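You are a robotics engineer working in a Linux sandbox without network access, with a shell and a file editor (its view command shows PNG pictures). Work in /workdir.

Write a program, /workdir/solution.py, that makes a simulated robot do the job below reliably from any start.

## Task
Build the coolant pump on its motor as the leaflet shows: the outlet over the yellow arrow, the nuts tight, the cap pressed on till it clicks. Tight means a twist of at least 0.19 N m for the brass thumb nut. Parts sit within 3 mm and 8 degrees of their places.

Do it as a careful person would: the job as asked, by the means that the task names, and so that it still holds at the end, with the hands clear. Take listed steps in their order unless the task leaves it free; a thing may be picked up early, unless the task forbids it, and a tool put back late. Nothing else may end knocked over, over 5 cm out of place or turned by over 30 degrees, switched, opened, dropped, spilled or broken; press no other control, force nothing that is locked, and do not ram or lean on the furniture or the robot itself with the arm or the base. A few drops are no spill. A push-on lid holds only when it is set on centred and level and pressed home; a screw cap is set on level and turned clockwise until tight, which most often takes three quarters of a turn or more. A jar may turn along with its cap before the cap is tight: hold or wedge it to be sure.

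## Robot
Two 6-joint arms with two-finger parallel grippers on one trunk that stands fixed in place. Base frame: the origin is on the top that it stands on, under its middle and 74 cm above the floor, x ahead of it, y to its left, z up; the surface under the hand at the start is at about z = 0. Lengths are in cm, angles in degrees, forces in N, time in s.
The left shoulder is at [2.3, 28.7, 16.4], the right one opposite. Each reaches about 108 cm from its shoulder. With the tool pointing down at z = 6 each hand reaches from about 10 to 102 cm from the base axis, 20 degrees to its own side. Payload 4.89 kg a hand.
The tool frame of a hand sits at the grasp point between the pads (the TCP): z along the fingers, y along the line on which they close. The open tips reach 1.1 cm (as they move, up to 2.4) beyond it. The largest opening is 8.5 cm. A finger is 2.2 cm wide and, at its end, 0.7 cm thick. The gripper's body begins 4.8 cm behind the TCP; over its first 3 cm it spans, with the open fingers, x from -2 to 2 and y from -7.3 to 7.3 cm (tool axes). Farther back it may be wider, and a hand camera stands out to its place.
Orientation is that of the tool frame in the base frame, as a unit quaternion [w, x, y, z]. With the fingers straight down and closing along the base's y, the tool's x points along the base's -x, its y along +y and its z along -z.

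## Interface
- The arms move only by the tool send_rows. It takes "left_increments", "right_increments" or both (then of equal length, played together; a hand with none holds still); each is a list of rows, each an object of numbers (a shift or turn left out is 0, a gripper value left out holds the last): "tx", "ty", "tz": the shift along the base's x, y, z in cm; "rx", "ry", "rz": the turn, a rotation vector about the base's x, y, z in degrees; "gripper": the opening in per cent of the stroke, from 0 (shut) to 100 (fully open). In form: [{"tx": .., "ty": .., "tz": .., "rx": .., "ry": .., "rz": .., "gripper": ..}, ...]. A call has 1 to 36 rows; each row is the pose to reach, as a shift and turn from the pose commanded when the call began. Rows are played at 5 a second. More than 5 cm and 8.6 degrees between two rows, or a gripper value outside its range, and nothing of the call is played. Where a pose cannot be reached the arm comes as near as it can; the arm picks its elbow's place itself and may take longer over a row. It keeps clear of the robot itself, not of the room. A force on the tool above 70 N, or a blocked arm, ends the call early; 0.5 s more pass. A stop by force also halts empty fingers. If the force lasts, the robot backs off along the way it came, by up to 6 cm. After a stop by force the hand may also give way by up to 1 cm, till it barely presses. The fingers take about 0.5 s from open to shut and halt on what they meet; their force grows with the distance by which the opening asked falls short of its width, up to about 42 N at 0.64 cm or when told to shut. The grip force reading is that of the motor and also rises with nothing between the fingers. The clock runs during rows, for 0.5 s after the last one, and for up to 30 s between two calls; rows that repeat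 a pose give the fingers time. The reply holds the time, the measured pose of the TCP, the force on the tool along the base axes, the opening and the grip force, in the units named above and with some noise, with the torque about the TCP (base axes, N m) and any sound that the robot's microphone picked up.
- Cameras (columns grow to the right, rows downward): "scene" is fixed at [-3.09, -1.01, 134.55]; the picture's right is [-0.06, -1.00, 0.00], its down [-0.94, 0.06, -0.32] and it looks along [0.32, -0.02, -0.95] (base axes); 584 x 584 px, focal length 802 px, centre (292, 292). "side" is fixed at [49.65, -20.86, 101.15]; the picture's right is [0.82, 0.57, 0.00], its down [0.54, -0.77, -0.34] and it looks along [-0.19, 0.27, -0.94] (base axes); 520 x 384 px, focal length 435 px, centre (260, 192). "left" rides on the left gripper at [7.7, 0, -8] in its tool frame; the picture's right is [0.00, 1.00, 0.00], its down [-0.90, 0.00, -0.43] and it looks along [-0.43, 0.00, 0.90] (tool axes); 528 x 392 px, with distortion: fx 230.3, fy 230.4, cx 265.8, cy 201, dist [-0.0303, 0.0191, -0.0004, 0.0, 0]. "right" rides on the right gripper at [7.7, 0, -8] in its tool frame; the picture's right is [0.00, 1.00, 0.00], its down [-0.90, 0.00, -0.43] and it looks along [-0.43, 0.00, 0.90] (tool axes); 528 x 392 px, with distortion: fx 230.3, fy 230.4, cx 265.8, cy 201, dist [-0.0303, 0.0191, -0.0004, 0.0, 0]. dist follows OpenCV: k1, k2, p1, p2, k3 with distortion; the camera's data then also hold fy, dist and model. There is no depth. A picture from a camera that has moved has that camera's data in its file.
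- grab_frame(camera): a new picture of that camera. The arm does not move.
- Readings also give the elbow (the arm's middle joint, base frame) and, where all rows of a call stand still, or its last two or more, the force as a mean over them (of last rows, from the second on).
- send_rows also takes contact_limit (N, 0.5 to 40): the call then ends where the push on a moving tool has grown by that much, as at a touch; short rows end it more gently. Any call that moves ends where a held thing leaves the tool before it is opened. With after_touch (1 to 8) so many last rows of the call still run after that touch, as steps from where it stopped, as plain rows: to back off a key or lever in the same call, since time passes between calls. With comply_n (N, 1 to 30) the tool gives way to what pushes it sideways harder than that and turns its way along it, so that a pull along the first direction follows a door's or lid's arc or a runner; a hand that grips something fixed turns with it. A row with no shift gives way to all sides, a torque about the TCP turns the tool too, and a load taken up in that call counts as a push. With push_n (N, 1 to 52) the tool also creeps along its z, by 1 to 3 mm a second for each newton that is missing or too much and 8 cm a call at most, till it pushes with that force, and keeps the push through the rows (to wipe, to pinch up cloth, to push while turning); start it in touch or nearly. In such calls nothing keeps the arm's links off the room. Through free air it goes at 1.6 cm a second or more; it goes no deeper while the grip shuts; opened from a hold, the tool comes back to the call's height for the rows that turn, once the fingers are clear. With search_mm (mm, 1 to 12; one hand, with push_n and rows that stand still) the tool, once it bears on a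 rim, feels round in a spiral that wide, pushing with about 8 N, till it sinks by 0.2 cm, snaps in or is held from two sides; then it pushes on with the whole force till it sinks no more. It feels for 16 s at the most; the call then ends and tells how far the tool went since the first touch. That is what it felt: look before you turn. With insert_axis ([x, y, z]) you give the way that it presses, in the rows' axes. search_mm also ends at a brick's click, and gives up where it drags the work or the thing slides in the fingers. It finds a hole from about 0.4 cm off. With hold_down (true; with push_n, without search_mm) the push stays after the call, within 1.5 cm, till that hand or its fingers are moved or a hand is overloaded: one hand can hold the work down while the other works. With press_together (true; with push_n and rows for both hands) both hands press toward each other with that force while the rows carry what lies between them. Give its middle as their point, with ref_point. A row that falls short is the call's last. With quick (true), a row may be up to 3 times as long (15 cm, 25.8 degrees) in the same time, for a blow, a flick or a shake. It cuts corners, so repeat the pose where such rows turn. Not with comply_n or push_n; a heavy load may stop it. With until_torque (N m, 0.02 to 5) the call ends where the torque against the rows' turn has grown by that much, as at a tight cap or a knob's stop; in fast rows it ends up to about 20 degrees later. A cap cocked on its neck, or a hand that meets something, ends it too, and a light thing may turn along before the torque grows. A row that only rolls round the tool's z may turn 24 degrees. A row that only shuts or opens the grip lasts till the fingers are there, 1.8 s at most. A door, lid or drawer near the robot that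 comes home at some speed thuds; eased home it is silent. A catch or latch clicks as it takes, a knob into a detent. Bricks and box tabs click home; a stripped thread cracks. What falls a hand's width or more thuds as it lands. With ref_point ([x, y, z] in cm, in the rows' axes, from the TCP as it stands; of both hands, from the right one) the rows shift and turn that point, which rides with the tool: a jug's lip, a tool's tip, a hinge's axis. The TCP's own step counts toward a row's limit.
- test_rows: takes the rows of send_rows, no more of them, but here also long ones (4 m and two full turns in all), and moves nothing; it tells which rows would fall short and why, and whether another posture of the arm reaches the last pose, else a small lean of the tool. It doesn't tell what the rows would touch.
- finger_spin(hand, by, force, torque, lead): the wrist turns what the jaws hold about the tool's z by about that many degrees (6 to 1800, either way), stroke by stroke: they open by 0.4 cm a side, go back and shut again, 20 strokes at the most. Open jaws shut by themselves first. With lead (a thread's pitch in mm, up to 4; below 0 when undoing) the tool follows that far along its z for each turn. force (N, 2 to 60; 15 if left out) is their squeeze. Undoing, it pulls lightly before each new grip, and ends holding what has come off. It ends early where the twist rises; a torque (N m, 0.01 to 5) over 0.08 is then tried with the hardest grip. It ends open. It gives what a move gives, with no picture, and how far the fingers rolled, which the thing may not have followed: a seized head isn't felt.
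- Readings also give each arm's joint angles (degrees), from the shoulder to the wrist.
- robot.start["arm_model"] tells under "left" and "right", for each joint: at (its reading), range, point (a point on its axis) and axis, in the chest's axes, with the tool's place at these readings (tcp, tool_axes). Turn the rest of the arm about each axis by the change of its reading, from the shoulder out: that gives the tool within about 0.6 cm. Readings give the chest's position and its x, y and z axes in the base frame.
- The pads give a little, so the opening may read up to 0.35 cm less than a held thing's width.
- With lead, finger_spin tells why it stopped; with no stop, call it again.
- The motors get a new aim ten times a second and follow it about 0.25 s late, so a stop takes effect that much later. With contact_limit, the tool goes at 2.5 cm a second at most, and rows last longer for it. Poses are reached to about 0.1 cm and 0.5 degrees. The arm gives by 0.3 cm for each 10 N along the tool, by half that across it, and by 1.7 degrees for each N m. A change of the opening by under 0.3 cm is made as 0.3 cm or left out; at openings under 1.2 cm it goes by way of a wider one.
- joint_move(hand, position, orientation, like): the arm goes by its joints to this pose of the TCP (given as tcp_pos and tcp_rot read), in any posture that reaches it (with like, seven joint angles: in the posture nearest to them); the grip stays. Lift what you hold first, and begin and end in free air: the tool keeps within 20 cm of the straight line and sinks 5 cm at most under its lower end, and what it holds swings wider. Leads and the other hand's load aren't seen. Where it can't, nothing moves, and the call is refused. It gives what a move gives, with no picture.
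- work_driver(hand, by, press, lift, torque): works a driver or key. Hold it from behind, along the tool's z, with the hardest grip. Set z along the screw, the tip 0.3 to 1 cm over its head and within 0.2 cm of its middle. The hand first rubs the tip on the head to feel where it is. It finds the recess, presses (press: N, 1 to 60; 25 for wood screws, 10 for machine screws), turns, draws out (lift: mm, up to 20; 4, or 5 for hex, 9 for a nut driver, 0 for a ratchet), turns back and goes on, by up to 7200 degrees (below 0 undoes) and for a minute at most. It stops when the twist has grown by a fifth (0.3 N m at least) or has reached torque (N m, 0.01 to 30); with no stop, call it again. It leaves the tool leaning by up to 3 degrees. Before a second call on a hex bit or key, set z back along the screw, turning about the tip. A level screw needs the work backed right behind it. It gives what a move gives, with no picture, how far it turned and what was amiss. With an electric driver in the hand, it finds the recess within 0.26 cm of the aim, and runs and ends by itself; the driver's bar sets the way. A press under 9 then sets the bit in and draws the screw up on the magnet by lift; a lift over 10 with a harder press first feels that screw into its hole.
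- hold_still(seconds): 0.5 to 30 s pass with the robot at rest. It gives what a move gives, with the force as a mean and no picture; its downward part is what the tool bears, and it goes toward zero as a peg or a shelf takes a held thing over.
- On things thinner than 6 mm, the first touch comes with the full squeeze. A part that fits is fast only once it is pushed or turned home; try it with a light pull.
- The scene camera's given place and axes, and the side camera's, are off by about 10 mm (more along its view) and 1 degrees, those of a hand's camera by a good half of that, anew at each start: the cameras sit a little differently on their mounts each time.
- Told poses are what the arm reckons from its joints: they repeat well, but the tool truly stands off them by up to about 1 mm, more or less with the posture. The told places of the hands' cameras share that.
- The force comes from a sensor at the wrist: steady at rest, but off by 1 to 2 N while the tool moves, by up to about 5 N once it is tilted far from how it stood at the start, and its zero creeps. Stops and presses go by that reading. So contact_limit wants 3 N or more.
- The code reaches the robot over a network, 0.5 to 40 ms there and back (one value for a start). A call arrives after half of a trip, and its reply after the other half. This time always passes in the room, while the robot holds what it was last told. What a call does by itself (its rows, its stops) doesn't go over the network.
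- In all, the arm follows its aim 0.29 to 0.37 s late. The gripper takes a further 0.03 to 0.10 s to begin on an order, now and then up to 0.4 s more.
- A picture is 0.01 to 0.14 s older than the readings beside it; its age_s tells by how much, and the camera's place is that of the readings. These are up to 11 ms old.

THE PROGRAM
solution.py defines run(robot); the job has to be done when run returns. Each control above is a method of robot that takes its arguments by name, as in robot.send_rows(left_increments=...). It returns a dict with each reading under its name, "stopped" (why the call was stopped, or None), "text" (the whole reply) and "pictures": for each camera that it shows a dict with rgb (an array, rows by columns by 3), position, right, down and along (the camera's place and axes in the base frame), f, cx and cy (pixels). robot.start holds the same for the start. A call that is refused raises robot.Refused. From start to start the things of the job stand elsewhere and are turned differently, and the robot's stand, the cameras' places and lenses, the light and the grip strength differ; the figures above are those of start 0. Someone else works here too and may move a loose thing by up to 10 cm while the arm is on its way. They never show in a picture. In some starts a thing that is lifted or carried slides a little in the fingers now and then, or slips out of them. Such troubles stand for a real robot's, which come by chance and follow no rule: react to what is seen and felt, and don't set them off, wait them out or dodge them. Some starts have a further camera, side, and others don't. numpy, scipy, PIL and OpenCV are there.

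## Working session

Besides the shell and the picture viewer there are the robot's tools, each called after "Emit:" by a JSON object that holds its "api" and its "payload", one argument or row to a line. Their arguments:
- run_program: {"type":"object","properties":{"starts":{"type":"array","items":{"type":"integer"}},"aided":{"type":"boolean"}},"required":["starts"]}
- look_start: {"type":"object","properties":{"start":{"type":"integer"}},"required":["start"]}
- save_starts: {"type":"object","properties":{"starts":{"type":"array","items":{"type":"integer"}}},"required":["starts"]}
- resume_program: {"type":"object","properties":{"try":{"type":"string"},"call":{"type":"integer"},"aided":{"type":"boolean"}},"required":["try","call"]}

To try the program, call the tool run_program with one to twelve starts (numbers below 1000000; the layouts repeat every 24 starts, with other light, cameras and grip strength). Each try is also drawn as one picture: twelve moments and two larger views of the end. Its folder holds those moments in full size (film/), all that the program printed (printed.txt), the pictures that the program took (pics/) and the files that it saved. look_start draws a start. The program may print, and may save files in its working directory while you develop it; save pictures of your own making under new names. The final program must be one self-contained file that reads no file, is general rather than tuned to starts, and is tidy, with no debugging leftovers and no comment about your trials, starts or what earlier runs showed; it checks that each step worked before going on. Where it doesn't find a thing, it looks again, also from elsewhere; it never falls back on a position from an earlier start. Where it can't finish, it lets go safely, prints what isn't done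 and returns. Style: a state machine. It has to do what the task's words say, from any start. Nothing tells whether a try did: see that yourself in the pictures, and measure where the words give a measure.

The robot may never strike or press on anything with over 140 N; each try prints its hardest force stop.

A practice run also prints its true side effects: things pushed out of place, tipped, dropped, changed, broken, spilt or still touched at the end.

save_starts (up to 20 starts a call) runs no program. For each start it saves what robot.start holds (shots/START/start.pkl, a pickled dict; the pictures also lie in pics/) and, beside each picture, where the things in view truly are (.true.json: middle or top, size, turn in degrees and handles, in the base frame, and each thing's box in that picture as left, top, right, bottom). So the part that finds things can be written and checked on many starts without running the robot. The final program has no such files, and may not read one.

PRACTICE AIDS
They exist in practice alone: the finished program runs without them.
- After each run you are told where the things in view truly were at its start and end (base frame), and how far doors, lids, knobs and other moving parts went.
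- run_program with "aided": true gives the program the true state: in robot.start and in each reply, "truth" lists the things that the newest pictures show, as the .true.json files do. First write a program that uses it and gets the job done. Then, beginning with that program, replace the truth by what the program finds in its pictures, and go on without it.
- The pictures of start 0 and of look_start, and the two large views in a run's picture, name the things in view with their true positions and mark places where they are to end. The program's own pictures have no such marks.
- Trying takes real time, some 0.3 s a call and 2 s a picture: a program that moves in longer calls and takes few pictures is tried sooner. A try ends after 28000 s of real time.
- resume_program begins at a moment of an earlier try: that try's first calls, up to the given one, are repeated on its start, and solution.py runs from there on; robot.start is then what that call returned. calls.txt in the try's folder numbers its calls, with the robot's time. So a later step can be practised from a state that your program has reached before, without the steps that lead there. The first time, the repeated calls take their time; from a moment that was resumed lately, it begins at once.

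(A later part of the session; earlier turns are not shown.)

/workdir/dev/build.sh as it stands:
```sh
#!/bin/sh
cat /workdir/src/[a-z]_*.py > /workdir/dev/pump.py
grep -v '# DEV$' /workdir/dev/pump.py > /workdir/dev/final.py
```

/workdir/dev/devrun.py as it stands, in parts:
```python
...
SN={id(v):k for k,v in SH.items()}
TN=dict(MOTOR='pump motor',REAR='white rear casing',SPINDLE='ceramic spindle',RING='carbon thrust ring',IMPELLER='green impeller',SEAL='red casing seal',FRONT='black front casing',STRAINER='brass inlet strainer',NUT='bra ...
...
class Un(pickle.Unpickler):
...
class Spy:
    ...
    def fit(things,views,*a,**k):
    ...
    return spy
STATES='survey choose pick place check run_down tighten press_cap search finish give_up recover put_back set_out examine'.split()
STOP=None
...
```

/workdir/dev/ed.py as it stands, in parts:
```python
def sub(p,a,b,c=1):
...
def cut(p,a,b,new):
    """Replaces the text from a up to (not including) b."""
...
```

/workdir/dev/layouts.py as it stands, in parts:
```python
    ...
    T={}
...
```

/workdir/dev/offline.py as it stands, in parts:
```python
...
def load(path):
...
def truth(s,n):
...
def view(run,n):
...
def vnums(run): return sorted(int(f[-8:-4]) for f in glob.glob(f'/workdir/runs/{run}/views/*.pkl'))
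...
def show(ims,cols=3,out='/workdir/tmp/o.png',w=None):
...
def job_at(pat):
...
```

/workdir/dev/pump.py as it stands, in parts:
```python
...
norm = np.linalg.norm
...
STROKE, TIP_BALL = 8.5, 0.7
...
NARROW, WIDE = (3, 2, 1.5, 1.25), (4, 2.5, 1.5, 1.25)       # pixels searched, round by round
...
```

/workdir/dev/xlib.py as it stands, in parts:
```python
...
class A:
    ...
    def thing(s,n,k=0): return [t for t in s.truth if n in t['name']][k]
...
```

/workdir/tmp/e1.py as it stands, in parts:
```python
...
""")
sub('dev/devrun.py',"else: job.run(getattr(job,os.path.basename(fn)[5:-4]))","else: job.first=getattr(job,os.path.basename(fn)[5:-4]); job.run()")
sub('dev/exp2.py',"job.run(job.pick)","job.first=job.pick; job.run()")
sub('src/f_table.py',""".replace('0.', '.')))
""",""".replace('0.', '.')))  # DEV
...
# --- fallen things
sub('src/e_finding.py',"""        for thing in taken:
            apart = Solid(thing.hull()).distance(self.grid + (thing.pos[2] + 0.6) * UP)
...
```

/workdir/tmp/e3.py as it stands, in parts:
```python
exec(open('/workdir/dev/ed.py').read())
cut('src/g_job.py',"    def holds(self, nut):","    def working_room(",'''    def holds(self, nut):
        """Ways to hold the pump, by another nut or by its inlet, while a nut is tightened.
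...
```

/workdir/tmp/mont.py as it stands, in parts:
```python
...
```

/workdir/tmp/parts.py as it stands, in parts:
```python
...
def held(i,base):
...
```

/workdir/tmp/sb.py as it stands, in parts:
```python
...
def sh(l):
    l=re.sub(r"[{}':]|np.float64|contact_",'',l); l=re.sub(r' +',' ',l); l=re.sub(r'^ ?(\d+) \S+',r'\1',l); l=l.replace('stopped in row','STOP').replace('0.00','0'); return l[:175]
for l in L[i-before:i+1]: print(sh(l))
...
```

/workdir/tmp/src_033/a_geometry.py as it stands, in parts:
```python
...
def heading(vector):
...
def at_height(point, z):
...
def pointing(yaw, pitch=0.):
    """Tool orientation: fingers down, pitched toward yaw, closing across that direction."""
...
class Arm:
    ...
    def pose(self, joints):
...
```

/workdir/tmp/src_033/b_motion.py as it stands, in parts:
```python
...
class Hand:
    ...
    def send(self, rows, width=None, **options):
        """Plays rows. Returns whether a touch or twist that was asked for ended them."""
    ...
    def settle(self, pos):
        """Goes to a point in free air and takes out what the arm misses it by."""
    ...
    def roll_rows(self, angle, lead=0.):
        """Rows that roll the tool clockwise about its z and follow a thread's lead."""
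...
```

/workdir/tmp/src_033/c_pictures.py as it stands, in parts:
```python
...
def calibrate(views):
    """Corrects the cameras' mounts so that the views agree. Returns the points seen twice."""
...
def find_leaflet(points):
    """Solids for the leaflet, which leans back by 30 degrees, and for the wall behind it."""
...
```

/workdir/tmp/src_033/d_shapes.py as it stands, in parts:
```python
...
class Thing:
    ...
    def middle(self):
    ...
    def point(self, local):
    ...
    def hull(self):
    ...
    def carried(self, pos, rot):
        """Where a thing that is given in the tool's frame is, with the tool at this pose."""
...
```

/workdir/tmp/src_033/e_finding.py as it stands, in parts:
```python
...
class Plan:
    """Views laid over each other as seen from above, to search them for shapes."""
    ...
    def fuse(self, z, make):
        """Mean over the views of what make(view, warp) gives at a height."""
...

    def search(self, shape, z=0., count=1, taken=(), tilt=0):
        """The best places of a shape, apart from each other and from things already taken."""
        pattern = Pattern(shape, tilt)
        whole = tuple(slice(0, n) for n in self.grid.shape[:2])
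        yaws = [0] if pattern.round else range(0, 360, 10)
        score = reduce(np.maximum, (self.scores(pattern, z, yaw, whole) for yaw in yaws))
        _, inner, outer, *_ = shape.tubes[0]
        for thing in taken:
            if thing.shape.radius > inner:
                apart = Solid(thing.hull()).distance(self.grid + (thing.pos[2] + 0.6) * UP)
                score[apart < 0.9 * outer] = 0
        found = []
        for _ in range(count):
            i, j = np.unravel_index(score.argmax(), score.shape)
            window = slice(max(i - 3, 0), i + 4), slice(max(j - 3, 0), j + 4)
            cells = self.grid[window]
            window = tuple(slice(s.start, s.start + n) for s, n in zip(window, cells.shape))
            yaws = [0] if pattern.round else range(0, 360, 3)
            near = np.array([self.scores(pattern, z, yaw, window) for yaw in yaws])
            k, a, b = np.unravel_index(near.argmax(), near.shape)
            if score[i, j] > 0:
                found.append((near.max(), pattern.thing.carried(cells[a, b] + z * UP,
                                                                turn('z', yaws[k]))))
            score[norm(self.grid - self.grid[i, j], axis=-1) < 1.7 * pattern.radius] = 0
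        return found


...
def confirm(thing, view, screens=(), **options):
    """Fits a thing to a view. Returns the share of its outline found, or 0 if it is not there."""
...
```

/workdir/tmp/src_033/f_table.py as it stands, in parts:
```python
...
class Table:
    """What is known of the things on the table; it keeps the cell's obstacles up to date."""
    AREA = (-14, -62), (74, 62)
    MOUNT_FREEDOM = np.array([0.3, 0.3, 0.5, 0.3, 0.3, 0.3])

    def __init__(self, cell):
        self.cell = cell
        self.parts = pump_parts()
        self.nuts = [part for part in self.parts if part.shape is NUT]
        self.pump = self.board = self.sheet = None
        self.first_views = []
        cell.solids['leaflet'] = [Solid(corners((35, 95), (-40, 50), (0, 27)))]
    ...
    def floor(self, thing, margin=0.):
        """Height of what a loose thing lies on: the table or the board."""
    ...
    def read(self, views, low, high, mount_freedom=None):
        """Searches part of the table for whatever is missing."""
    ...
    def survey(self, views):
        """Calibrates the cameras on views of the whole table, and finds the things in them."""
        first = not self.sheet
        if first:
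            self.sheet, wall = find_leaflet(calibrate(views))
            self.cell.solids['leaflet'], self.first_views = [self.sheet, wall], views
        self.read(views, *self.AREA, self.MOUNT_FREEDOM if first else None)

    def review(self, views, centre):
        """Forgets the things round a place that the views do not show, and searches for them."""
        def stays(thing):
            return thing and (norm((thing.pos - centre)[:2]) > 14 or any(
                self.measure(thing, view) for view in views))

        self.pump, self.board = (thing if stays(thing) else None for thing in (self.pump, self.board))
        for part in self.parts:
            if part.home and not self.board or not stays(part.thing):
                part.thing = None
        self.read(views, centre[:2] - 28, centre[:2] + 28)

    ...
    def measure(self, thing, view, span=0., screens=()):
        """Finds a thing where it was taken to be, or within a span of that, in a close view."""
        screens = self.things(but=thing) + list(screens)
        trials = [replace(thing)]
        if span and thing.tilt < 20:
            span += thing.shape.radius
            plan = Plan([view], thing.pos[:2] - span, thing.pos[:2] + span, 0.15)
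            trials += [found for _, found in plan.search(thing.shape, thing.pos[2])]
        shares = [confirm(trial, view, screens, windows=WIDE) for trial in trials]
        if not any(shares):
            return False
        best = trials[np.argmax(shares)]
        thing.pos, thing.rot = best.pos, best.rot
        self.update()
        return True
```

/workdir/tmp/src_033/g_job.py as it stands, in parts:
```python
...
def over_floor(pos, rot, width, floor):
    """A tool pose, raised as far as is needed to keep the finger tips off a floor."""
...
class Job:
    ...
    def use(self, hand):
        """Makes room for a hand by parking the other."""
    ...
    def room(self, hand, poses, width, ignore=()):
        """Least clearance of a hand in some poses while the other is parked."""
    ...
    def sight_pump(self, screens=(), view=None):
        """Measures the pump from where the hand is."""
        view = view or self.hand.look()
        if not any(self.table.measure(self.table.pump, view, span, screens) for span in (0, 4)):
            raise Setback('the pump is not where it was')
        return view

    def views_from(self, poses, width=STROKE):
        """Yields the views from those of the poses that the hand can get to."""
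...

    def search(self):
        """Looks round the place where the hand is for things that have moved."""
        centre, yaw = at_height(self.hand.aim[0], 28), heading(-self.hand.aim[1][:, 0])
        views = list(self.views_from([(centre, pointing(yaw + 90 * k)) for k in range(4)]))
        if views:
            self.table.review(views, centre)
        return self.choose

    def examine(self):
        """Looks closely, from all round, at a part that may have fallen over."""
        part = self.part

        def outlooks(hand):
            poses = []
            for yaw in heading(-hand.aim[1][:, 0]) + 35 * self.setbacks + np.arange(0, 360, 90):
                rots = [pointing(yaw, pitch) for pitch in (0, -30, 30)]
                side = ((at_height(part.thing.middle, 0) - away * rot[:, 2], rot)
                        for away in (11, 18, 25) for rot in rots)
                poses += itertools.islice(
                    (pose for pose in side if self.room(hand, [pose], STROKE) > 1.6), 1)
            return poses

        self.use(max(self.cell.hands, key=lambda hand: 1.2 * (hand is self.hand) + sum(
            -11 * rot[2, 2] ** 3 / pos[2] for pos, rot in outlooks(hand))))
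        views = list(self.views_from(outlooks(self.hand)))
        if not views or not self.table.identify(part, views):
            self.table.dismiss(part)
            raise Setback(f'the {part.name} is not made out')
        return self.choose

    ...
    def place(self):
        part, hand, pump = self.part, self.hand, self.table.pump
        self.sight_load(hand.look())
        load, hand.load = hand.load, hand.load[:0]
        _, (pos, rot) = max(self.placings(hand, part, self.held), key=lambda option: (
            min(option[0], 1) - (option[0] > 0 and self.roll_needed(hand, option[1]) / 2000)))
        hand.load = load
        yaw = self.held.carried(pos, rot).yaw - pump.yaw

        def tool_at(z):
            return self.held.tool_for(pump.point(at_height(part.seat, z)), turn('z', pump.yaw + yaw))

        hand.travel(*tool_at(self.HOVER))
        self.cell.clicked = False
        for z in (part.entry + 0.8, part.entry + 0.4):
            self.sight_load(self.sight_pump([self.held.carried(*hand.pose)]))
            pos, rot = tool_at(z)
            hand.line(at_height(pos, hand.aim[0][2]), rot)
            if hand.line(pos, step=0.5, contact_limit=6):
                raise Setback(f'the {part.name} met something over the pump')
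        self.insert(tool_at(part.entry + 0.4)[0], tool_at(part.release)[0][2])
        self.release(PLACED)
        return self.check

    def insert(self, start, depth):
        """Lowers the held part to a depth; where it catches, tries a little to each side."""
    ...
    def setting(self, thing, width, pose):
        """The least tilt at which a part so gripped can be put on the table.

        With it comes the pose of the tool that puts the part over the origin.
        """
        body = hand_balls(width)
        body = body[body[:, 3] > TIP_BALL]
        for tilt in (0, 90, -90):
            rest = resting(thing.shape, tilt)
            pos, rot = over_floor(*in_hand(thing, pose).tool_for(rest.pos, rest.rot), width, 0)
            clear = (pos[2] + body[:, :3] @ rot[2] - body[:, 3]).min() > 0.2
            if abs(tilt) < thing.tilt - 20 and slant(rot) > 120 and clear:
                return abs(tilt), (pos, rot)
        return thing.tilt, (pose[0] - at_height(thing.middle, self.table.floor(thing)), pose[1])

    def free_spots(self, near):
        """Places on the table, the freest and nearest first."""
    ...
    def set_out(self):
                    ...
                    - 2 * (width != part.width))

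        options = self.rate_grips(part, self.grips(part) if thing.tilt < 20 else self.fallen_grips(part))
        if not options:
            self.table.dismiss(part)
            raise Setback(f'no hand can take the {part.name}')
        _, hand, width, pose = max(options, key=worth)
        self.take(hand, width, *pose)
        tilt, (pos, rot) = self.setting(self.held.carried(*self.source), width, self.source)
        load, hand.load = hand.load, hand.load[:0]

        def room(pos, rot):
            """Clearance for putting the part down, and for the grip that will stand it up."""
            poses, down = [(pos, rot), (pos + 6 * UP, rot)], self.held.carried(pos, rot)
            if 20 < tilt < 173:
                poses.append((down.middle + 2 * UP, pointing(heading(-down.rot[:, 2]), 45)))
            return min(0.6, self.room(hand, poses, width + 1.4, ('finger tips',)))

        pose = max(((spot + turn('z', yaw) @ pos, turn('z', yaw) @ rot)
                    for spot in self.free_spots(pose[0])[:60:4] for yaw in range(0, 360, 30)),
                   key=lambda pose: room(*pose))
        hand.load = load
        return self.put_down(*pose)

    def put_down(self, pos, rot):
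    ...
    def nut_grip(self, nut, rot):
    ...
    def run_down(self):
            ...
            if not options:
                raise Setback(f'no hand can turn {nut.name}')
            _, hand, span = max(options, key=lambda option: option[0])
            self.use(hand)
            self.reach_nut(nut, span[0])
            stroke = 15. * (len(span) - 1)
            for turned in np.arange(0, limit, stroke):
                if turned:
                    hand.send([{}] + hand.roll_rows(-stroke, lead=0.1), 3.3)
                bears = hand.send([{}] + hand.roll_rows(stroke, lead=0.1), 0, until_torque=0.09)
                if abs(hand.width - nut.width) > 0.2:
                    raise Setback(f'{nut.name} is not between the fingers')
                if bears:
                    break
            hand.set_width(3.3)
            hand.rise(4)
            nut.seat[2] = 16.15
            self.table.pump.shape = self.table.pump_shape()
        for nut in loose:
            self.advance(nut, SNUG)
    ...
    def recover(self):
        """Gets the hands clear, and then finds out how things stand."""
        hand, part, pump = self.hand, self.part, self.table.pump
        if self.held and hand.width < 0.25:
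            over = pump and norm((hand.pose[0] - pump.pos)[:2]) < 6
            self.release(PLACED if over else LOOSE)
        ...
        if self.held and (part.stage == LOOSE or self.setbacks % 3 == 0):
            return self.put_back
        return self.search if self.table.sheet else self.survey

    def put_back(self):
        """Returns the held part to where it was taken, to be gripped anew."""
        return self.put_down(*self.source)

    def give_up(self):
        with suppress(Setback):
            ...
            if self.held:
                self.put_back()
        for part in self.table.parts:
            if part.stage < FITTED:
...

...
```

```bash
cd /workdir; python3 tmp/sb.py 034_start48 0 1 5; python3 tmp/sb.py 034_start48 1 9 8; echo; python3 tmp/sb.py 034_start52 0 7 22
```

```text
238 > r 4 tz 5.0 [44.47 -5.96 8.05] F [-0.10 0 -0.70] Tz -0.02 w 0 g 17.10 STOP 4 (right hand) the held thing left the tool;
238 SETBACK STOP 4 (right hand) the held thing left the tool; the commanded pose is now the measured one | true 44.50 -6.00 z[0.0, 1.5] yaw -74 tilt 0
    240 STATE search thumb nut 1 right real 354
    255 FALLEN thumb nut 1 0.51 42,-9/12.70*(.73-.00) 0.20 60,16/75.61*(.52-.31)
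    255 STATE examine thumb nut 1 right real 369
    269 IDENT thumb nut 1 4 v [41.75 -9.38 0.75] low 0 tilt 180 | true 41.70 -9.30 z[0.0, 1.5] yaw 38 tilt 180 | 00.42 450.3
    269 STATE set_out thumb nut 1 right real 386
269 STATE set_out thumb nut 1 right real 386
271 > r 16 tx 6.34, ty -0.82, tz 0.97, rx -3.28, ry 75.46, rz 21.33 [42.52 -9.20 10.56] F [2.60 -0.40 2.20] Tz -0.05 w 3.89 g 0.10
272 fit NUT 1v q 0.61 [41.76 -9.30 1.50] moved [0 0.08 0] yaw -180 tilt 180 true 41.70 -9.30 z[0.0, 1.5] yaw 38 tilt 180
273 > r 1 ty 0.08 [42.52 -9.13 10.56] F [3.20 -0.90 2.70] Tz -0.12 w 3.89 g 0
274 > r 16 tz -7.93 limit 8 [42.56 -9.08 2.58] F [3.30 -0.80 2.80] Tz -0.10 w 3.89 g 0.10
275 fit NUT 1v q 0.01 [41.80 -9.08 1.50] moved [0.04 0.22 0] yaw -180 tilt 180 true 41.70 -9.30 z[0.0, 1.5] yaw 38 tilt 180
276 > r 2 tz -0.4 limit 4 [42.56 -9.06 2.36] F [3.20 -0.70 3.10] Tz -0.10 w 3.89 g 0.10 STOP 2 (right hand) the force on the tool changed
277 > r 1 ty 0.03, tz 0.17 [42.56 -9.07 2.55] F [3.30 -0.60 2.20] Tz -0.08 w 3.89 g 0.10
278 > r 1 [42.56 -9.06 2.55] F [3.10 -0.50 2.10] Tz -0.08 w 0 g 17.90
278 SETBACK the thumb nut 1 is not gripped as planned | true 41.70 -9.30 z[0.0, 1.5] yaw 38 tilt 180
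    280 STATE search thumb nut 1 right real 401
    291 FALLEN thumb nut 1 0.54 42,-15/5.68*(.81-.01) 0.09 23,-28/72.62*(.29-.24)
    291 STATE examine thumb nut 1 right real 412
    306 IDENT thumb nut 1 4 v [42.21 -15.15 0.75] low 0 tilt 180 | true 41.70 -9.30 z[0.0, 1.5] yaw 38 tilt 180 | 00.45 450.
    306 STATE set_out thumb nut 1 right real 431
    323 STATE examine thumb nut 1 right real 459
    338 IDENT thumb nut 1 4 v [37.08 -8.70 1.22] low -0 tilt 90 | true 37.00 -8.70 z[0.0, 2.4] yaw -96 tilt 90 | 00.32 450.3
    338 STATE set_out thumb nut 1 right real 476

152 > l 4 rz -90.8 [34.97 -22.17 23.46] F [-0.90 1.30 -0.10] Tz 0.03 w 5.06 g 0
154 > l 19 tx -40.1, ty 33.55, tz -13.0, rz 0.08 [-5.19 11.39 10.46] F [-0.10 -0.10 -0.20] Tz 0.02 w 5.63 g 0
155 fit IMPELLER 1v q 0.58 [-5.14 11.19 0] moved [-0.01 -0.19 0] yaw 0 tilt 0 true -5.10 11.30 z[0.0, 3.0] yaw -2 tilt 0
155 fit IMPELLER 1v q 0.58 [-5.14 11.19 0] moved [0.13 0.10 0] yaw 0 tilt 0 true -5.10 11.30 z[0.0, 3.0] yaw -2 tilt 0
156 > l 1 tx -0.01, ty -0.19 [-5.14 11.13 10.48] F [-0.10 0.20 0.30] Tz 0.01 w 5.63 g 0.10
157 > l 14 tz -6.67 limit 8 [-5.11 11.17 3.88] F [-0.60 0.30 0.90] Tz 0.02 w 5.63 g 0
158 fit IMPELLER 1v q 0 [-5.14 11.19 0] moved [0 0 0] yaw 0 tilt 0 true -12.00 16.70 z[0.0, 3.0] yaw 6 tilt 0
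158 SETBACK the impeller is not between the fingers | true -12.00 16.70 z[0.0, 3.0] yaw 6 tilt 0
    159 STATE search impeller left real 239
    159 STATE examine impeller left real 239
    169 IDENT impeller 3 v none [-5.14 11.19 1.50] | true -12.00 16.70 z[0.0, 3.0] yaw 6 tilt 0 | 00.18 690.13 690.18 690.14
    169 SETBACK the impeller is not made out | true -12.00 16.70 z[0.0, 3.0] yaw 6 tilt 0
    169 STATE search impeller left real 252
    169 STATE survey impeller left real 252
    211 FALLEN impeller 0.38 -12,17/2.60*(.63-.00) 0.07 -9,17/67.26*(.27-.00)
    211 STATE examine impeller right real 298
    219 IDENT impeller 2 v [-11.96 16.74 1.50] low 0 tilt 0 | true -12.00 16.70 z[0.0, 3.0] yaw 6 tilt 0 | 00.70 690.35 690.
    219 STATE pick impeller right real 313
    227 STATE place impeller right real 326
    240 STATE check impeller right real 348
    241 STATE pick upper thrust ring right real 349
    249 STATE place upper thrust ring right real 359
    262 STATE check upper thrust ring right real 377
    263 STATE pick seal right real 377
    271 STATE place seal right real 387
    286 STATE check seal right real 419
    287 STATE pick front casing right real 420
    297 STATE place front casing left real 435
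    312 STATE check front casing left real 458
    313 STATE pick thumb nut 1 left real 459
```

```bash
cd /workdir; awk '/STATE run_down/{c++} c==1' runs/034_start54/log.txt | grep 'until_torque\|fit PUMP' | sed -E "s/\{[^}]*\}//g; s/stopped in row/STOP/" | cut -c1-130 | head -24; for d in runs/03[24]_*; do awk '/STATE run_down/{c=1} /STATE tighten/{c=0} c' $d/log.txt | grep 'fit PUMP' | sed -E 's/.*q ([0-9.]+) .*moved \[([-0-9.]+) ([-0-9.]+) .*/\1 \2 \3/' | awk -v d=${d#*start} '{s=s sprintf(" %.2f/%.1f",$1,sqrt($2*$2+$3*$3))} END{print d,s}'; done | cut -c1-130
```

```text
 327  378.3   fit PUMP 1v q 0.55 [21.89 -7.27 0.00] moved [-0.02 0.10 0.00] yaw 115.25 tilt 0.00 true 22.00 -7.30 z[0.0, 17.8] yaw
 330  386.5    > l 16   [17.43 -6.91 19.06] F [0.80 0.60 0.30] Tz 0.05 w 2.41 g 28.00 
 332  396.2    > l 16   [17.43 -6.89 19.07] F [0.80 0.90 0.70] Tz 0.02 w 2.41 g 27.80 
 334  406.3    > l 16   [17.44 -6.92 19.07] F [0.80 1.20 0.80] Tz 0.05 w 2.44 g 27.90 
 336  414.5    > l 16   [17.44 -6.92 19.09] F [0.60 0.20 0.50] Tz 0.02 w 2.48 g 27.60 
 338  424.4    > l 16   [17.43 -6.91 19.15] F [-0.50 0.70 3.20] Tz 0.05 w 2.48 g 28.20 
 340  433.7    > l 16   [17.43 -6.91 19.07] F [0.70 0.70 0.60] Tz 0.03 w 2.44 g 27.40 
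 347  446.5   fit PUMP 1v q 0.59 [21.86 -7.23 0.00] moved [-0.03 0.04 0.00] yaw 115.29 tilt 0.00 true 21.90 -7.30 z[0.0, 17.8] yaw
 350  454.3    > l 16   [23.75 -11.32 19.14] F [0.50 0.30 0.90] Tz 0.05 w 2.48 g 28.10 
 352  463.6    > l 16   [23.77 -11.36 19.06] F [1.50 -2.60 0.80] Tz 0.04 w 2.44 g 27.50 
 354  474.5    > l 16   [23.80 -11.32 19.06] F [0.30 1.20 -0.10] Tz 0.03 w 2.41 g 28.00 
 356  484.1    > l 16   [23.78 -11.40 19.10] F [1.60 -2.10 0.10] Tz 0.04 w 2.41 g 27.30 
 358  494.4    > l 16   [23.81 -11.48 19.10] F [1.50 -3.10 0.20] Tz 0.03 w 2.41 g 27.90 
 360  504.1    > l 16   [23.74 -11.46 19.19] F [0.90 -5.70 1.00] Tz 0.04 w 2.41 g 27.40 
 367  518.1   fit PUMP 1v q 0.26 [21.95 -7.34 0.00] moved [0.09 -0.11 0.00] yaw 116.58 tilt 0.00 true 22.10 -7.60 z[0.0, 17.8] yaw
 372  528.6    > l 15   [24.57 -3.48 19.23] F [4.00 6.30 4.40] Tz 0.06 w 2.48 g 27.60 
 374  538.9    > l 15   [24.58 -3.56 19.30] F [7.10 2.30 6.90] Tz 0.04 w 2.48 g 28.00 
 376  545.2    > l 15   [24.41 -3.56 19.10] F [4.40 2.40 0.60] Tz -0.05 w 2.05 g 27.20 STOP 4 (left hand): the torque grew by the 
 394  560.1   fit PUMP 1v q 0.08 [22.02 -7.46 0.00] moved [0.06 -0.12 0.00] yaw 114.99 tilt 0.00 true 22.38 -5.28 z[0.0, 17.8] yaw
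 394  560.1   fit PUMP 1v q 0.14 [21.92 -7.24 0.00] moved [-0.03 0.11 0.00] yaw 115.53 tilt 0.00 true 22.38 -5.28 z[0.0, 17.8] yaw
 394  560.1   fit PUMP 1v q 0.12 [21.98 -7.38 0.00] moved [0.02 -0.04 0.00] yaw 117.40 tilt 0.00 true 22.38 -5.28 z[0.0, 17.8] yaw
 394  560.1   fit PUMP 1v q 0.14 [21.84 -7.44 0.00] moved [-0.11 -0.10 0.00] yaw 114.16 tilt 0.00 true 22.38 -5.28 z[0.0, 17.8] ya
 394  560.1   fit PUMP 4v q 0.56 [22.36 -5.39 0.00] moved [-0.09 0.10 0.00] yaw 117.22 tilt 0.00 true 22.38 -5.28 z[0.0, 17.8] yaw
36  0.56/0.0 0.47/0.0 0.58/0.1 0.54/0.1 0.50/0.1 0.54/0.0
41  0.57/0.0 0.60/0.0 0.19/0.2 0.19/0.2 0.49/0.1 0.57/0.0 0.59/0.1 0.53/0.1
42  0.51/0.0 0.56/0.0 0.53/0.0 0.51/0.1 0.54/0.0 0.53/0.0
43  0.48/0.0 0.50/0.1 0.49/0.0 0.46/0.1 0.58/0.1 0.48/0.0
44  0.52/0.0 0.12/0.0 0.12/0.0 0.50/0.1 0.49/0.1 0.50/0.0 0.52/0.1 0.54/0.0
45  0.57/0.0 0.51/0.0 0.55/0.2 0.60/0.0 0.51/0.0 0.52/0.0
46  0.52/0.0 0.52/0.1 0.55/0.0 0.52/0.1 0.50/0.0 0.53/0.0
47  0.56/0.0 0.51/0.1 0.58/0.1 0.13/0.1 0.13/0.1 0.49/0.1 0.43/0.1 0.51/0.0
48  0.64/0.1 0.58/0.0 0.50/0.1 0.60/0.0 0.55/0.0 0.49/0.1
49  0.57/0.0 0.50/0.1 0.58/0.1 0.54/0.1 0.52/0.1 0.57/0.0
50  0.62/0.1 0.56/0.0 0.54/0.0 0.59/0.1 0.54/0.1 0.57/0.0
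51  0.55/0.0 0.55/0.1 0.57/0.1 0.49/0.0 0.50/0.0 0.58/0.1
52  0.58/0.1 0.50/0.1 0.55/0.1 0.19/0.1 0.19/0.1 0.55/0.2 0.50/0.1 0.57/0.1
53  0.62/0.0 0.64/0.0 0.60/0.0 0.63/0.0 0.62/0.0 0.58/0.0
54  0.55/0.1 0.59/0.1 0.26/0.1 0.08/0.1 0.14/0.1 0.12/0.0 0.14/0.1 0.56/0.1 0.52/0.0 0.60/0.1 0.55/0.0 0.46/0.0 0.58/0.0 0.56/0.0
55  0.51/0.1 0.48/0.1 0.53/0.0 0.51/0.1 0.35/0.2 0.48/0.1
```

```bash
cd /workdir; python3 tmp/sb.py 034_start52 2 2 9; python3 tmp/sb.py 034_start52 3 2 7; cat > tmp/t8.py <<'EOF'
import sys; sys.path.insert(0,'/workdir/dev')
from offline import *
run='034_start52'; last=None
for n in vnums(run):
    T=pickle.load(open(f'/workdir/runs/{run}/views/{n:04d}.pkl','rb'))['truth']; T=T['things'] if isinstance(T,dict) else T
    for t in T:
        if 'leaflet' in t['name'] and t['centre']!=last: last=t['centre']; print(n,last)
ims=[]
for run in ('034_start52','034_start48','032_start44'):
    job=job_at(run+'/ck/*pick'); pl=Plan(job.table.first_views,(-35,-95),(100,95),0.4)
    im=np.dstack([pl.fuse(0,lambda v,w:w(v.smooth[...,c])) for c in (2,1,0)]).astype(np.uint8).copy()
    for (a,b),col in ((((-14,-62),(74,62)),(0,0,255)),):
        cv2.rectangle(im,*[(int((p[1]+95)/.4),int((p[0]+35)/.4)) for p in (a,b)],col,1)
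    ims.append(im[::-1,::-1].copy())
show(ims,3)
EOF
python3 tmp/t8.py
```

```text
322 fit NUT 1v q 0.80 [8.78 -10.44 4.99] moved [-0.01 -0 -0] yaw 135.12 tilt 0.40 true 8.80 -10.40 z[5.0, 6.5] yaw -47 tilt 0
324 > l 10 tx 25.31, ty -7.38, tz 14.97, rx 0.27, ry 0.41, rz 12.27 [17.00 -16.48 16.97] F [0 1.10 -0.60] Tz 0 w 0 g 18.00 STOP 5 (left hand) the held thing left the tool;
324 SETBACK STOP 5 (left hand) the held thing left the tool; the commanded pose is now the measured one | true 8.80 -10.40 z[5.0, 6.5] yaw -47 tilt 0
    325 STATE search thumb nut 1 left real 474
    340 FALLEN thumb nut 1 0.51 12,-13/3.68*(.75-.00) 0.04 39,4/82.59*(.23-.27)
    340 STATE examine thumb nut 1 left real 486
    355 IDENT thumb nut 1 4 v [12.15 -13.40 0.75] low 0 tilt 0 | true 12.20 -13.30 z[0.0, 1.5] yaw -46 tilt 0 | 00.63 450.37
    355 STATE pick thumb nut 1 left real 501
    363 STATE place thumb nut 1 left real 515
    376 STATE check thumb nut 1 left real 532
    377 STATE pick thumb nut 2 left real 533
    385 STATE place thumb nut 2 left real 544
386 fit NUT 1v q 0.92 [45.30 -13.00 5.00] moved [-0.01 0.02 -0] yaw -15.04 tilt 0.09 true 45.20 -12.90 z[5.0, 6.5] yaw 64 tilt 0
388 > l 12 tx -13.68, ty -12.17, tz 15.02, rx 0.23, ry -0.1, rz -17.95 [45.87 -13.63 25.15] F [0.40 0.70 -0.70] Tz 0 w 0 g 17.60 STOP 6 (left hand) the held thing left the too
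388 SETBACK STOP 6 (left hand) the held thing left the tool; the commanded pose is now the measured one | true 34.00 -17.80 z[16.7, 18.2] yaw -37 tilt 0
    389 STATE search thumb nut 2 left real 546
    404 FALLEN thumb nut 2 0.59 51,-9/5.72*(.83-.04) 0.12 50,-42/27.52*(.41-.30)
    404 STATE examine thumb nut 2 left real 560
    418 IDENT thumb nut 2 4 v [51.23 -8.66 0.75] low 0 tilt 0 | true 51.30 -8.50 z[-0.1, 1.8] yaw 51 tilt 10 | 00.56 450.34 
    418 STATE pick thumb nut 2 left real 576
    431 STATE place thumb nut 2 right real 593
    460 STATE check thumb nut 2 right real 634
7 [55.3, 2.1, 13.3]
392 [55.4, 2.2, 13.3]
```

View /workdir/tmp/o.png

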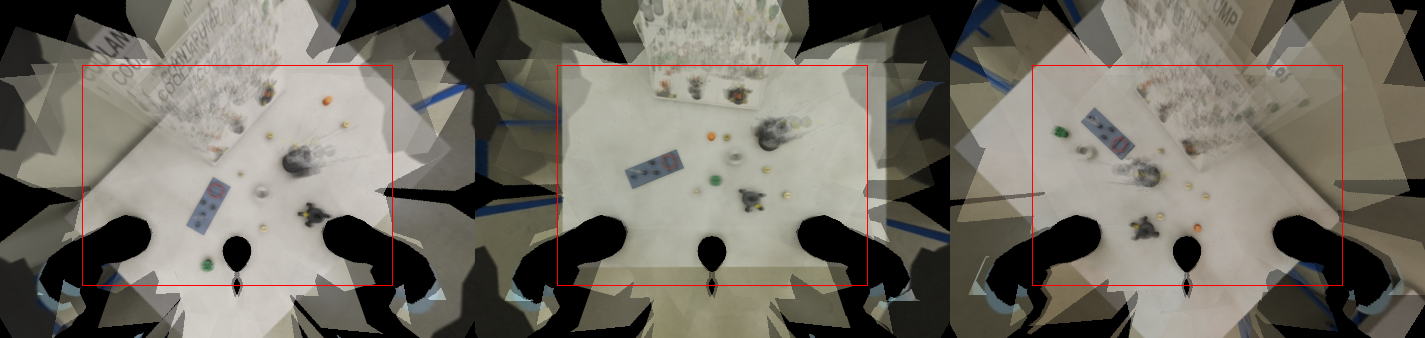

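```bash
cd /workdir; awk '$1>=423 && $1<=462' runs/034_start52/log.txt | grep -v 'look\|colour\|search' | sed -E "s/[{}':]|contact_//g; s/ +/ /g; s/stopped in row/STOP/; s/0\.00/0/g; s/^ ?([0-9]+) [0-9.]+/\1/; s/ Tz.* g [0-9.]+//" | cut -c1-135
```

```text
423 fit NUT 1v q 0.59 [51.24 -8.68 0] moved [0.01 -0.02 0] yaw -0 tilt 0 true 51.30 -8.50 z[-0.1, 1.8] yaw 51 tilt 10
423 fit NUT 1v q 0.59 [51.24 -8.68 0] moved [-0.01 -0.04 0] yaw 0 tilt 0 true 51.30 -8.50 z[-0.1, 1.8] yaw 51 tilt 10
424 > r 1 tx 0.01, ty -0.02 [51.22 -8.68 10.50] F [0.10 0.80 0] 
425 > r 16 tz -7.5 limit 8 [51.22 -8.65 3.01] F [0 0.60 0] 
426 fit NUT 1v q 0.46 [51.23 -8.56 0] moved [-0.01 0.12 0] yaw -0 tilt 0 true 51.30 -8.50 z[-0.1, 1.8] yaw 51 tilt 10
427 > r 1 tx -0.01, ty 0.12 [51.25 -8.59 3.01] F [-0.10 0.70 0.10] 
428 > r 1 tx -0.02, ty 0.03, tz -0.01 [51.17 -8.55 3.01] F [0.10 0.80 -0.10] 
429 > r 1 tx 0.06, ty -0.01, tz -0.01 [51.27 -8.59 3.02] F [0.10 0.70 -0.10] 
430 > r 1 [51.27 -8.59 3.02] F [-0.10 1.00 0.30] 
431 > r 4 tz 5.0 [51.26 -8.58 7.94] F [0.30 1.00 -0.20] 
431 STATE place thumb nut 2 right real 593
432 fit NUT 1v q 0.46 [51.29 -8.55 4.92] moved [0.02 0.04 0] yaw 45.02 tilt 0.30 true 51.30 -8.60 z[4.8, 6.7] yaw 49 tilt 9
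434 > r 12 tx -19.66, ty -16.64, tz 15.05, rx -0.46, ry 0.17, rz -17.8 [31.56 -25.21 23.02] F [0.10 0.70 -0.60] 
435 fit PUMP 1v q 0.52 [35.07 -22.15 0] moved [0.09 -0.02 0] yaw 41.83 tilt 0 true 35.06 -22.19 z[0.0, 17.8] yaw 43 tilt 0
435 fit NUT 1v q 0.34 [31.52 -25.23 20] moved [-0.06 -0.02 -0] yaw 27.40 tilt 0.10 true 31.50 -25.20 z[19.8, 21.7] yaw 31 tilt 8
436 > r 1 tx 0.14, ty 0.04, rx -0.22, ry 0.07, rz -0.37 [31.72 -25.13 22.99] F [-0.20 0.70 -0.30] 
437 > r 3 tz -1.4 limit 6 [31.74 -25.13 21.63] F [-0.30 0.90 -0.40] 
438 fit PUMP 1v q 0.47 [35.04 -22.13 0] moved [-0.02 0.01 0] yaw 41.96 tilt 0 true 35.06 -22.19 z[0.0, 17.8] yaw 43 tilt 0
438 fit NUT 1v q 0.36 [31.67 -25.21 18.61] moved [-0.04 -0.06 -0] yaw 26.93 tilt 0.41 true 31.70 -25.20 z[18.5, 20.3] yaw 31 tilt 8
439 > r 1 tx 0.03, ty 0.08, rx -0.15, ry 0.25, rz 0.13 [31.74 -25.12 21.63] F [0 0.90 -0.20] 
440 > r 1 tz -0.4 limit 6 [31.76 -25.05 21.19] F [0 0.90 -0.30] 
441 > r 1 [31.77 -25.05 21.21] F [-0.20 0.80 0] 
442 > r 5 tz -1.5 limit 6.0 [31.73 -25.12 20.71] F [-0.10 0.40 -0.40] STOP 5 (right hand) the force on the tool changed
443 > r 1 tx -0.06, ty -0.07, tz 0.03 [31.73 -25.12 20.72] F [-0.20 0.50 -0.60] 
444 > r 4 tz -1.02 limit 6.0 [31.72 -25.13 20.67] F [-0.10 0.70 -0.60] STOP 3 (right hand) the force on the tool changed
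445 > r 1 tx -0.01, ty -0.01, tz 0.03 [31.72 -25.13 20.66] F [-0.10 0.80 -0.50] 
446 > r 1 tz 0.52 [31.70 -25.12 21.19] F [-0.20 0.70 -0.50] 
447 > r 1 tx 0.14, ty 0.06 [31.84 -25.07 21.17] F [0 0.70 -0.70] 
448 > r 5 tz -1.5 limit 6.0 [31.82 -25.09 20.68] F [0 1.10 -0.30] STOP 4 (right hand) the force on the tool changed
449 > r 1 tx -0.04, ty -0.02, tz 0.03 [31.82 -25.09 20.70] F [0.20 0.90 -0.50] 
450 > r 4 tz -0.99 limit 6.0 [31.80 -25.11 20.58] F [-0.30 0.60 -0.70] STOP 3 (right hand) the force on the tool changed
451 > r 1 tx -0.02, ty -0.02, tz 0.03 [31.79 -25.11 20.68] F [0.20 0.50 -0.60] 
452 > r 1 tz 0.61 [31.79 -25.11 21.31] F [0.10 0.90 -0.70] 
453 > r 1 tx -0.05, ty 0.12 [31.70 -25.05 21.26] F [-0.30 0.40 -0.90] 
454 > r 1 tx 0.05, ty 0.06, tz -0.04 [31.73 -24.95 21.26] F [0.20 0.50 -0.80] 
455 > r 1 tx 0.02, ty -0.04, tz -0.04 [31.81 -25.00 21.12] F [0.20 0.70 -0.40] 
456 > r 5 tz -1.42 limit 6.0 [31.76 -25.07 20.59] F [-0.10 -0.10 -1.20] STOP 5 (right hand) the force on the tool changed
457 > r 1 tx -0.07, ty -0.09, tz 0.03 [31.75 -25.04 20.67] F [0.30 0.80 -0.60] 
458 > r 4 tz -0.9 limit 6.0 [31.74 -25.07 19.76] F [0 0.40 -0.70] 
459 > r 1 gripper 37.65 [31.73 -25.07 19.75] F [0.20 0.90 -0.30] 
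460 > r 2 tz 3.48 [31.76 -25.06 23.22] F [0 0.60 -0.20] 
460 STATE check thumb nut 2 right real 634
461 fit PUMP 1v q 0.56 [35.03 -22.12 0] moved [-0.01 0.02 0] yaw 42.05 tilt 0 true 35.06 -22.19 z[0.0, 17.8] yaw 43 tilt 0
461 fit NUT 1v q 0.68 [31.67 -25.14 16.71] moved [-0.01 -0.01 0.01] yaw 42.05 tilt 0.07 true 31.70 -25.20 z[16.7, 18.2] yaw 28 tilt 0
461 note seat [-0.02 -0 0.01]
461 STATE choose thumb nut 2 right real 635
461 STATE pick thumb nut 3 right real 635
```

```bash
cd /workdir; cat > tmp/t9.py <<'EOF'
import sys; sys.path.insert(0,'/workdir/dev')
from offline import *
import devrun, collections
R=collections.defaultdict(list)
for f in sorted(glob.glob('/workdir/runs/03[24]_*/ck/*_place.pkl')):
    run=f.split('/')[3]; c=int(os.path.basename(f)[:4]); u=devrun.Un(open(f,'rb')); J=u.load(); n=min(m for m in vnums(run) if m>c); v=view(run,n); held=J['held']
    a=held.carried(v.tcp,v.rot); s1,=fit([a],[v],np.array([.2,.2,.02,1,1,2]))
    b=held.carried(v.tcp,v.rot); s2,=fit([b],[v],np.array([.3,.3,.15,8,8,8]),WIDE)
    T=v.truth['things'] if isinstance(v.truth,dict) else v.truth; nm=devrun.SN[id(held.shape)]
    t=min([t for t in T if t['name']==TN[nm]],key=lambda t:norm(t['centre']-a.middle),default=None)
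    R[nm].append((s2-s1,s1,b.tilt,t['tilt'] if t else -1,b.middle[2]-a.middle[2],run[-2:],n))
for k,L in R.items():
    L.sort(reverse=True); print(k,len(L),'s1 min/med',round(min(l[1] for l in L),2),round(np.median([l[1] for l in L]),2),' | '.join(f'+{l[0]:.2f} of {l[1]:.2f} t{l[2]:.0f} T{l[3]} dz{l[4]:.2f} {l[5]}:{l[6]}' for l in L[:3]),'| trueT',sorted(l[3] for l in L)[-3:])
EOF
python3 tmp/t9.py
```

```text
REAR 16 s1 min/med 0.3 0.39 +0.03 of 0.41 t0 T0 dz0.06 43:70 | +0.01 of 0.42 t0 T0 dz0.03 49:73 | +0.01 of 0.39 t0 T0 dz0.06 44:76 | trueT [0, 0, 0]
SPINDLE 16 s1 min/med 0.65 0.83 +0.18 of 0.68 t2 T0 dz0.02 51:124 | +0.15 of 0.75 t2 T0 dz0.01 43:92 | +0.13 of 0.82 t2 T1 dz0.01 54:97 | trueT [0, 0, 1]
RING 33 s1 min/med 0.19 0.42 +0.19 of 0.30 t6 T1 dz-0.04 42:195 | +0.13 of 0.32 t7 T0 dz0.00 52:119 | +0.10 of 0.34 t7 T0 dz-0.02 54:189 | trueT [1, 1, 1]
IMPELLER 16 s1 min/med 0.47 0.52 +0.03 of 0.58 t1 T0 dz-0.07 45:148 | +0.03 of 0.54 t0 T0 dz0.02 50:149 | +0.02 of 0.47 t0 T0 dz-0.04 54:167 | trueT [0, 0, 0]
SEAL 16 s1 min/med 0.71 0.8 +0.06 of 0.71 t1 T1 dz0.07 36:223 | +0.06 of 0.76 t1 T1 dz0.08 44:203 | +0.05 of 0.75 t1 T1 dz0.04 41:193 | trueT [1, 1, 1]
FRONT 16 s1 min/med 0.5 0.57 +0.07 of 0.57 t1 T0 dz0.11 48:216 | +0.05 of 0.50 t0 T0 dz0.08 44:225 | +0.05 of 0.57 t0 T0 dz0.08 46:234 | trueT [0, 0, 0]
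NUT 50 s1 min/med 0.46 0.83 +0.14 of 0.46 t8 T9 dz0.01 52:432 | +0.08 of 0.82 t0 T0 dz0.04 43:262 | +0.06 of 0.83 t1 T0 dz0.05 54:310 | trueT [1, 1, 9]
STRAINER 15 s1 min/med 0.68 0.74 +0.13 of 0.68 t1 T0 dz-0.06 47:545 | +0.12 of 0.69 t1 T0 dz-0.09 52:719 | +0.11 of 0.73 t1 T0 dz-0.10 36:594 | trueT [0, 0, 0]
CAP 16 s1 min/med 0.69 0.78 +0.09 of 0.72 t6 T0 dz-0.09 42:590 | +0.09 of 0.78 t2 T0 dz-0.02 54:626 | +0.05 of 0.85 t0 T0 dz-0.07 50:587 | trueT [0, 0, 0]
```

```bash
cd /workdir; cat > tmp/e4.py <<'EOF'
exec(open('/workdir/dev/ed.py').read())
sub('src/e_finding.py',"count=1, taken=(), tilt=0):","count=1, taken=(), tilt=0, turns=(0, 360)):")
sub('src/e_finding.py',"else range(0, 360, 10)","else np.arange(*turns, 10)")
sub('src/e_finding.py',"else range(0, 360, 3)","else np.arange(*turns, 3)")
cut('src/f_table.py',"        trials = [replace(thing)]\n","        thing.pos, thing.rot = best.pos",'''        best = replace(thing)
        share = confirm(best, view, screens, windows=WIDE)
        if share < 0.48 and span and thing.tilt < 20:
            span += thing.shape.radius
            plan = Plan([view], thing.pos[:2] - span, thing.pos[:2] + span, 0.15)
            for _, found in plan.search(thing.shape, thing.pos[2], turns=thing.yaw + np.array([-40, 41])):
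                if confirm(found, view, screens, windows=WIDE) > share:
                    best, share = found, 1
        if not share:
            return False
''')
sub('src/g_job.py',"if not any(self.table.measure(self.table.pump, view, span, screens) for span in (0, 4)):","if not self.table.measure(self.table.pump, view, 4, screens):")
sub('src/g_job.py',"""                    hand.send([{}] + hand.roll_rows(-stroke, lead=0.1), 3.3)
""","""                    hand.send([{}] + hand.roll_rows(-stroke, lead=0.1), 3.3)
                    self.sight_pump()
                    hand.settle(self.nut_grip(nut, span[0])[0])
""")
sub('src/f_table.py',"    AREA = (-14, -62), (74, 62)\n","    AREA, WIDER_AREA = ((-14, -62), (74, 62)), ((-30, -78), (88, 78))\n")
cut('src/f_table.py',"        first = not self.sheet\n","    def review(",'''        if self.sheet:
            return self.read(views, *self.WIDER_AREA)
        self.sheet, wall = find_leaflet(calibrate(views))
        self.cell.solids['leaflet'], self.first_views = [self.sheet, wall], views
        self.read(views, *self.AREA, self.MOUNT_FREEDOM)

''')
cut('src/g_job.py',"    def search(self):","        if not views or not self.table.identify",'''    def outlooks(self, hand, point, distances):
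        """For each of four sides, the nearest pose from which a hand can look at a point."""
        poses = []
        for yaw in heading(-hand.aim[1][:, 0]) + 35 * self.setbacks + np.arange(0, 360, 90):
            rots = [pointing(yaw, pitch) for pitch in (0, -30, 30)]
            side = ((at_height(point, 0) - away * rot[:, 2], rot) for away in distances for rot in rots)
            poses += itertools.islice((pose for pose in side if self.room(hand, [pose], STROKE) > 1.6), 1)
        return poses

    def search(self):
        """Looks round the place where the hand is for things that have moved."""
        centre = at_height(self.hand.aim[0], 0)
        views = list(self.views_from(self.outlooks(self.hand, centre, (28, 35))))
        if views:
            self.table.review(views, centre)
        return self.choose

    def examine(self):
        """Looks closely, from all round, at a part that may have fallen over."""
        part = self.part
        poses = {hand: self.outlooks(hand, part.thing.middle, (11, 18, 25)) for hand in self.cell.hands}
        self.use(max(poses, key=lambda hand: 1.2 * (hand is self.hand) + sum(
            -11 * rot[2, 2] ** 3 / pos[2] for pos, rot in poses[hand])))
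        views = list(self.views_from(poses[self.hand]))
''')
cut('src/g_job.py',"        tilt, (pos, rot) = self.setting(self.held.carried(*self.source)","        load, hand.load",'''        return self.set_down

    def set_down(self):
        """Puts the held part on a free spot of the table, to be gripped anew."""
        hand, width = self.hand, self.hand.width
        tilt, (pos, rot) = self.setting(self.held.carried(*self.source), width, self.source)
''')
sub('src/g_job.py',"for spot in self.free_spots(pose[0])[:60:4] for yaw in range(0, 360, 30)),","for spot in self.free_spots(self.source[0])[self.setbacks:][:60:4]\n                    for yaw in range(0, 360, 30)),")
sub('src/g_job.py',"            return self.put_back\n","            return self.set_down\n")
cut('src/g_job.py',"    def put_back(self):","    def give_up","")
sub('src/g_job.py',"                self.put_back()\n","                self.put_down(*self.source)\n")
sub('dev/devrun.py',"put_back set_out","set_down set_out")
EOF
python3 tmp/e4.py; sh dev/build.sh; python3 -c "
import sys; sys.path.insert(0,'dev'); import final, pump"; sed -n '/def set_out/,/def nut_grip/p' src/g_job.py | tail -42
```

```text
        options = self.rate_grips(part, self.grips(part) if thing.tilt < 20 else self.fallen_grips(part))
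        if not options:
            self.table.dismiss(part)
            raise Setback(f'no hand can take the {part.name}')
        _, hand, width, pose = max(options, key=worth)
        self.take(hand, width, *pose)
        return self.set_down

    def set_down(self):
        """Puts the held part on a free spot of the table, to be gripped anew."""
        hand, width = self.hand, self.hand.width
        tilt, (pos, rot) = self.setting(self.held.carried(*self.source), width, self.source)
        load, hand.load = hand.load, hand.load[:0]

        def room(pos, rot):
            """Clearance for putting the part down, and for the grip that will stand it up."""
            poses, down = [(pos, rot), (pos + 6 * UP, rot)], self.held.carried(pos, rot)
            if 20 < tilt < 173:
                poses.append((down.middle + 2 * UP, pointing(heading(-down.rot[:, 2]), 45)))
            return min(0.6, self.room(hand, poses, width + 1.4, ('finger tips',)))

        pose = max(((spot + turn('z', yaw) @ pos, turn('z', yaw) @ rot)
                    for spot in self.free_spots(self.source[0])[self.setbacks:][:60:4]
                    for yaw in range(0, 360, 30)),
                   key=lambda pose: room(*pose))
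        hand.load = load
        return self.put_down(*pose)

    def put_down(self, pos, rot):
        hand = self.hand
        hand.travel(at_height(pos, max(10.5, pos[2] + 4.5)), rot)
        hand.line(pos + 1.5 * UP, step=2)
        hand.lower(pos[2] - 0.1, 4)
        self.part.thing = self.held.carried(*hand.pose)
        self.release(LOOSE)
        self.table.update()
        return self.choose

    # ------------------------------------------------------------ nuts

    def nut_grip(self, nut, rot):
```

```bash
cd /workdir; cat > tmp/e5.py <<'EOF'
exec(open('/workdir/dev/ed.py').read())
cut('src/f_table.py',"        best = replace(thing)\n","        thing.pos, thing.rot = best.pos",'''
        def fitted(trial):
            return confirm(trial, view, screens, windows=WIDE), trial

        options = [fitted(replace(thing))]
        if options[0][0] < 0.48 and span and thing.tilt < 20:
            span += thing.shape.radius
            plan = Plan([view], thing.pos[:2] - span, thing.pos[:2] + span, 0.15)
            options += [fitted(found) for _, found in plan.search(
                thing.shape, thing.pos[2], turns=(thing.yaw - 40, thing.yaw + 41))]
        share, best = max(options, key=lambda option: option[0])
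        if not share:
            return False
''')
sub('src/g_job.py',"""        return thing.tilt, (pose[0] - at_height(thing.middle, self.table.floor(thing)), pose[1])
""","""        foot = at_height(thing.middle, thing.hull()[:, 2].min())
        return thing.tilt, over_floor(pose[0] - foot, pose[1], width, 0)
""")
EOF
python3 tmp/e5.py; sh dev/build.sh; python3 -c "
import sys; sys.path.insert(0,'dev'); import final, pump"; mkdir -p tmp/src_035; cp src/* tmp/src_035/; cat solution.py
```

```text
import sys; sys.path.insert(0,'/workdir/dev')
import devrun
def run(robot): devrun.run(robot)
```

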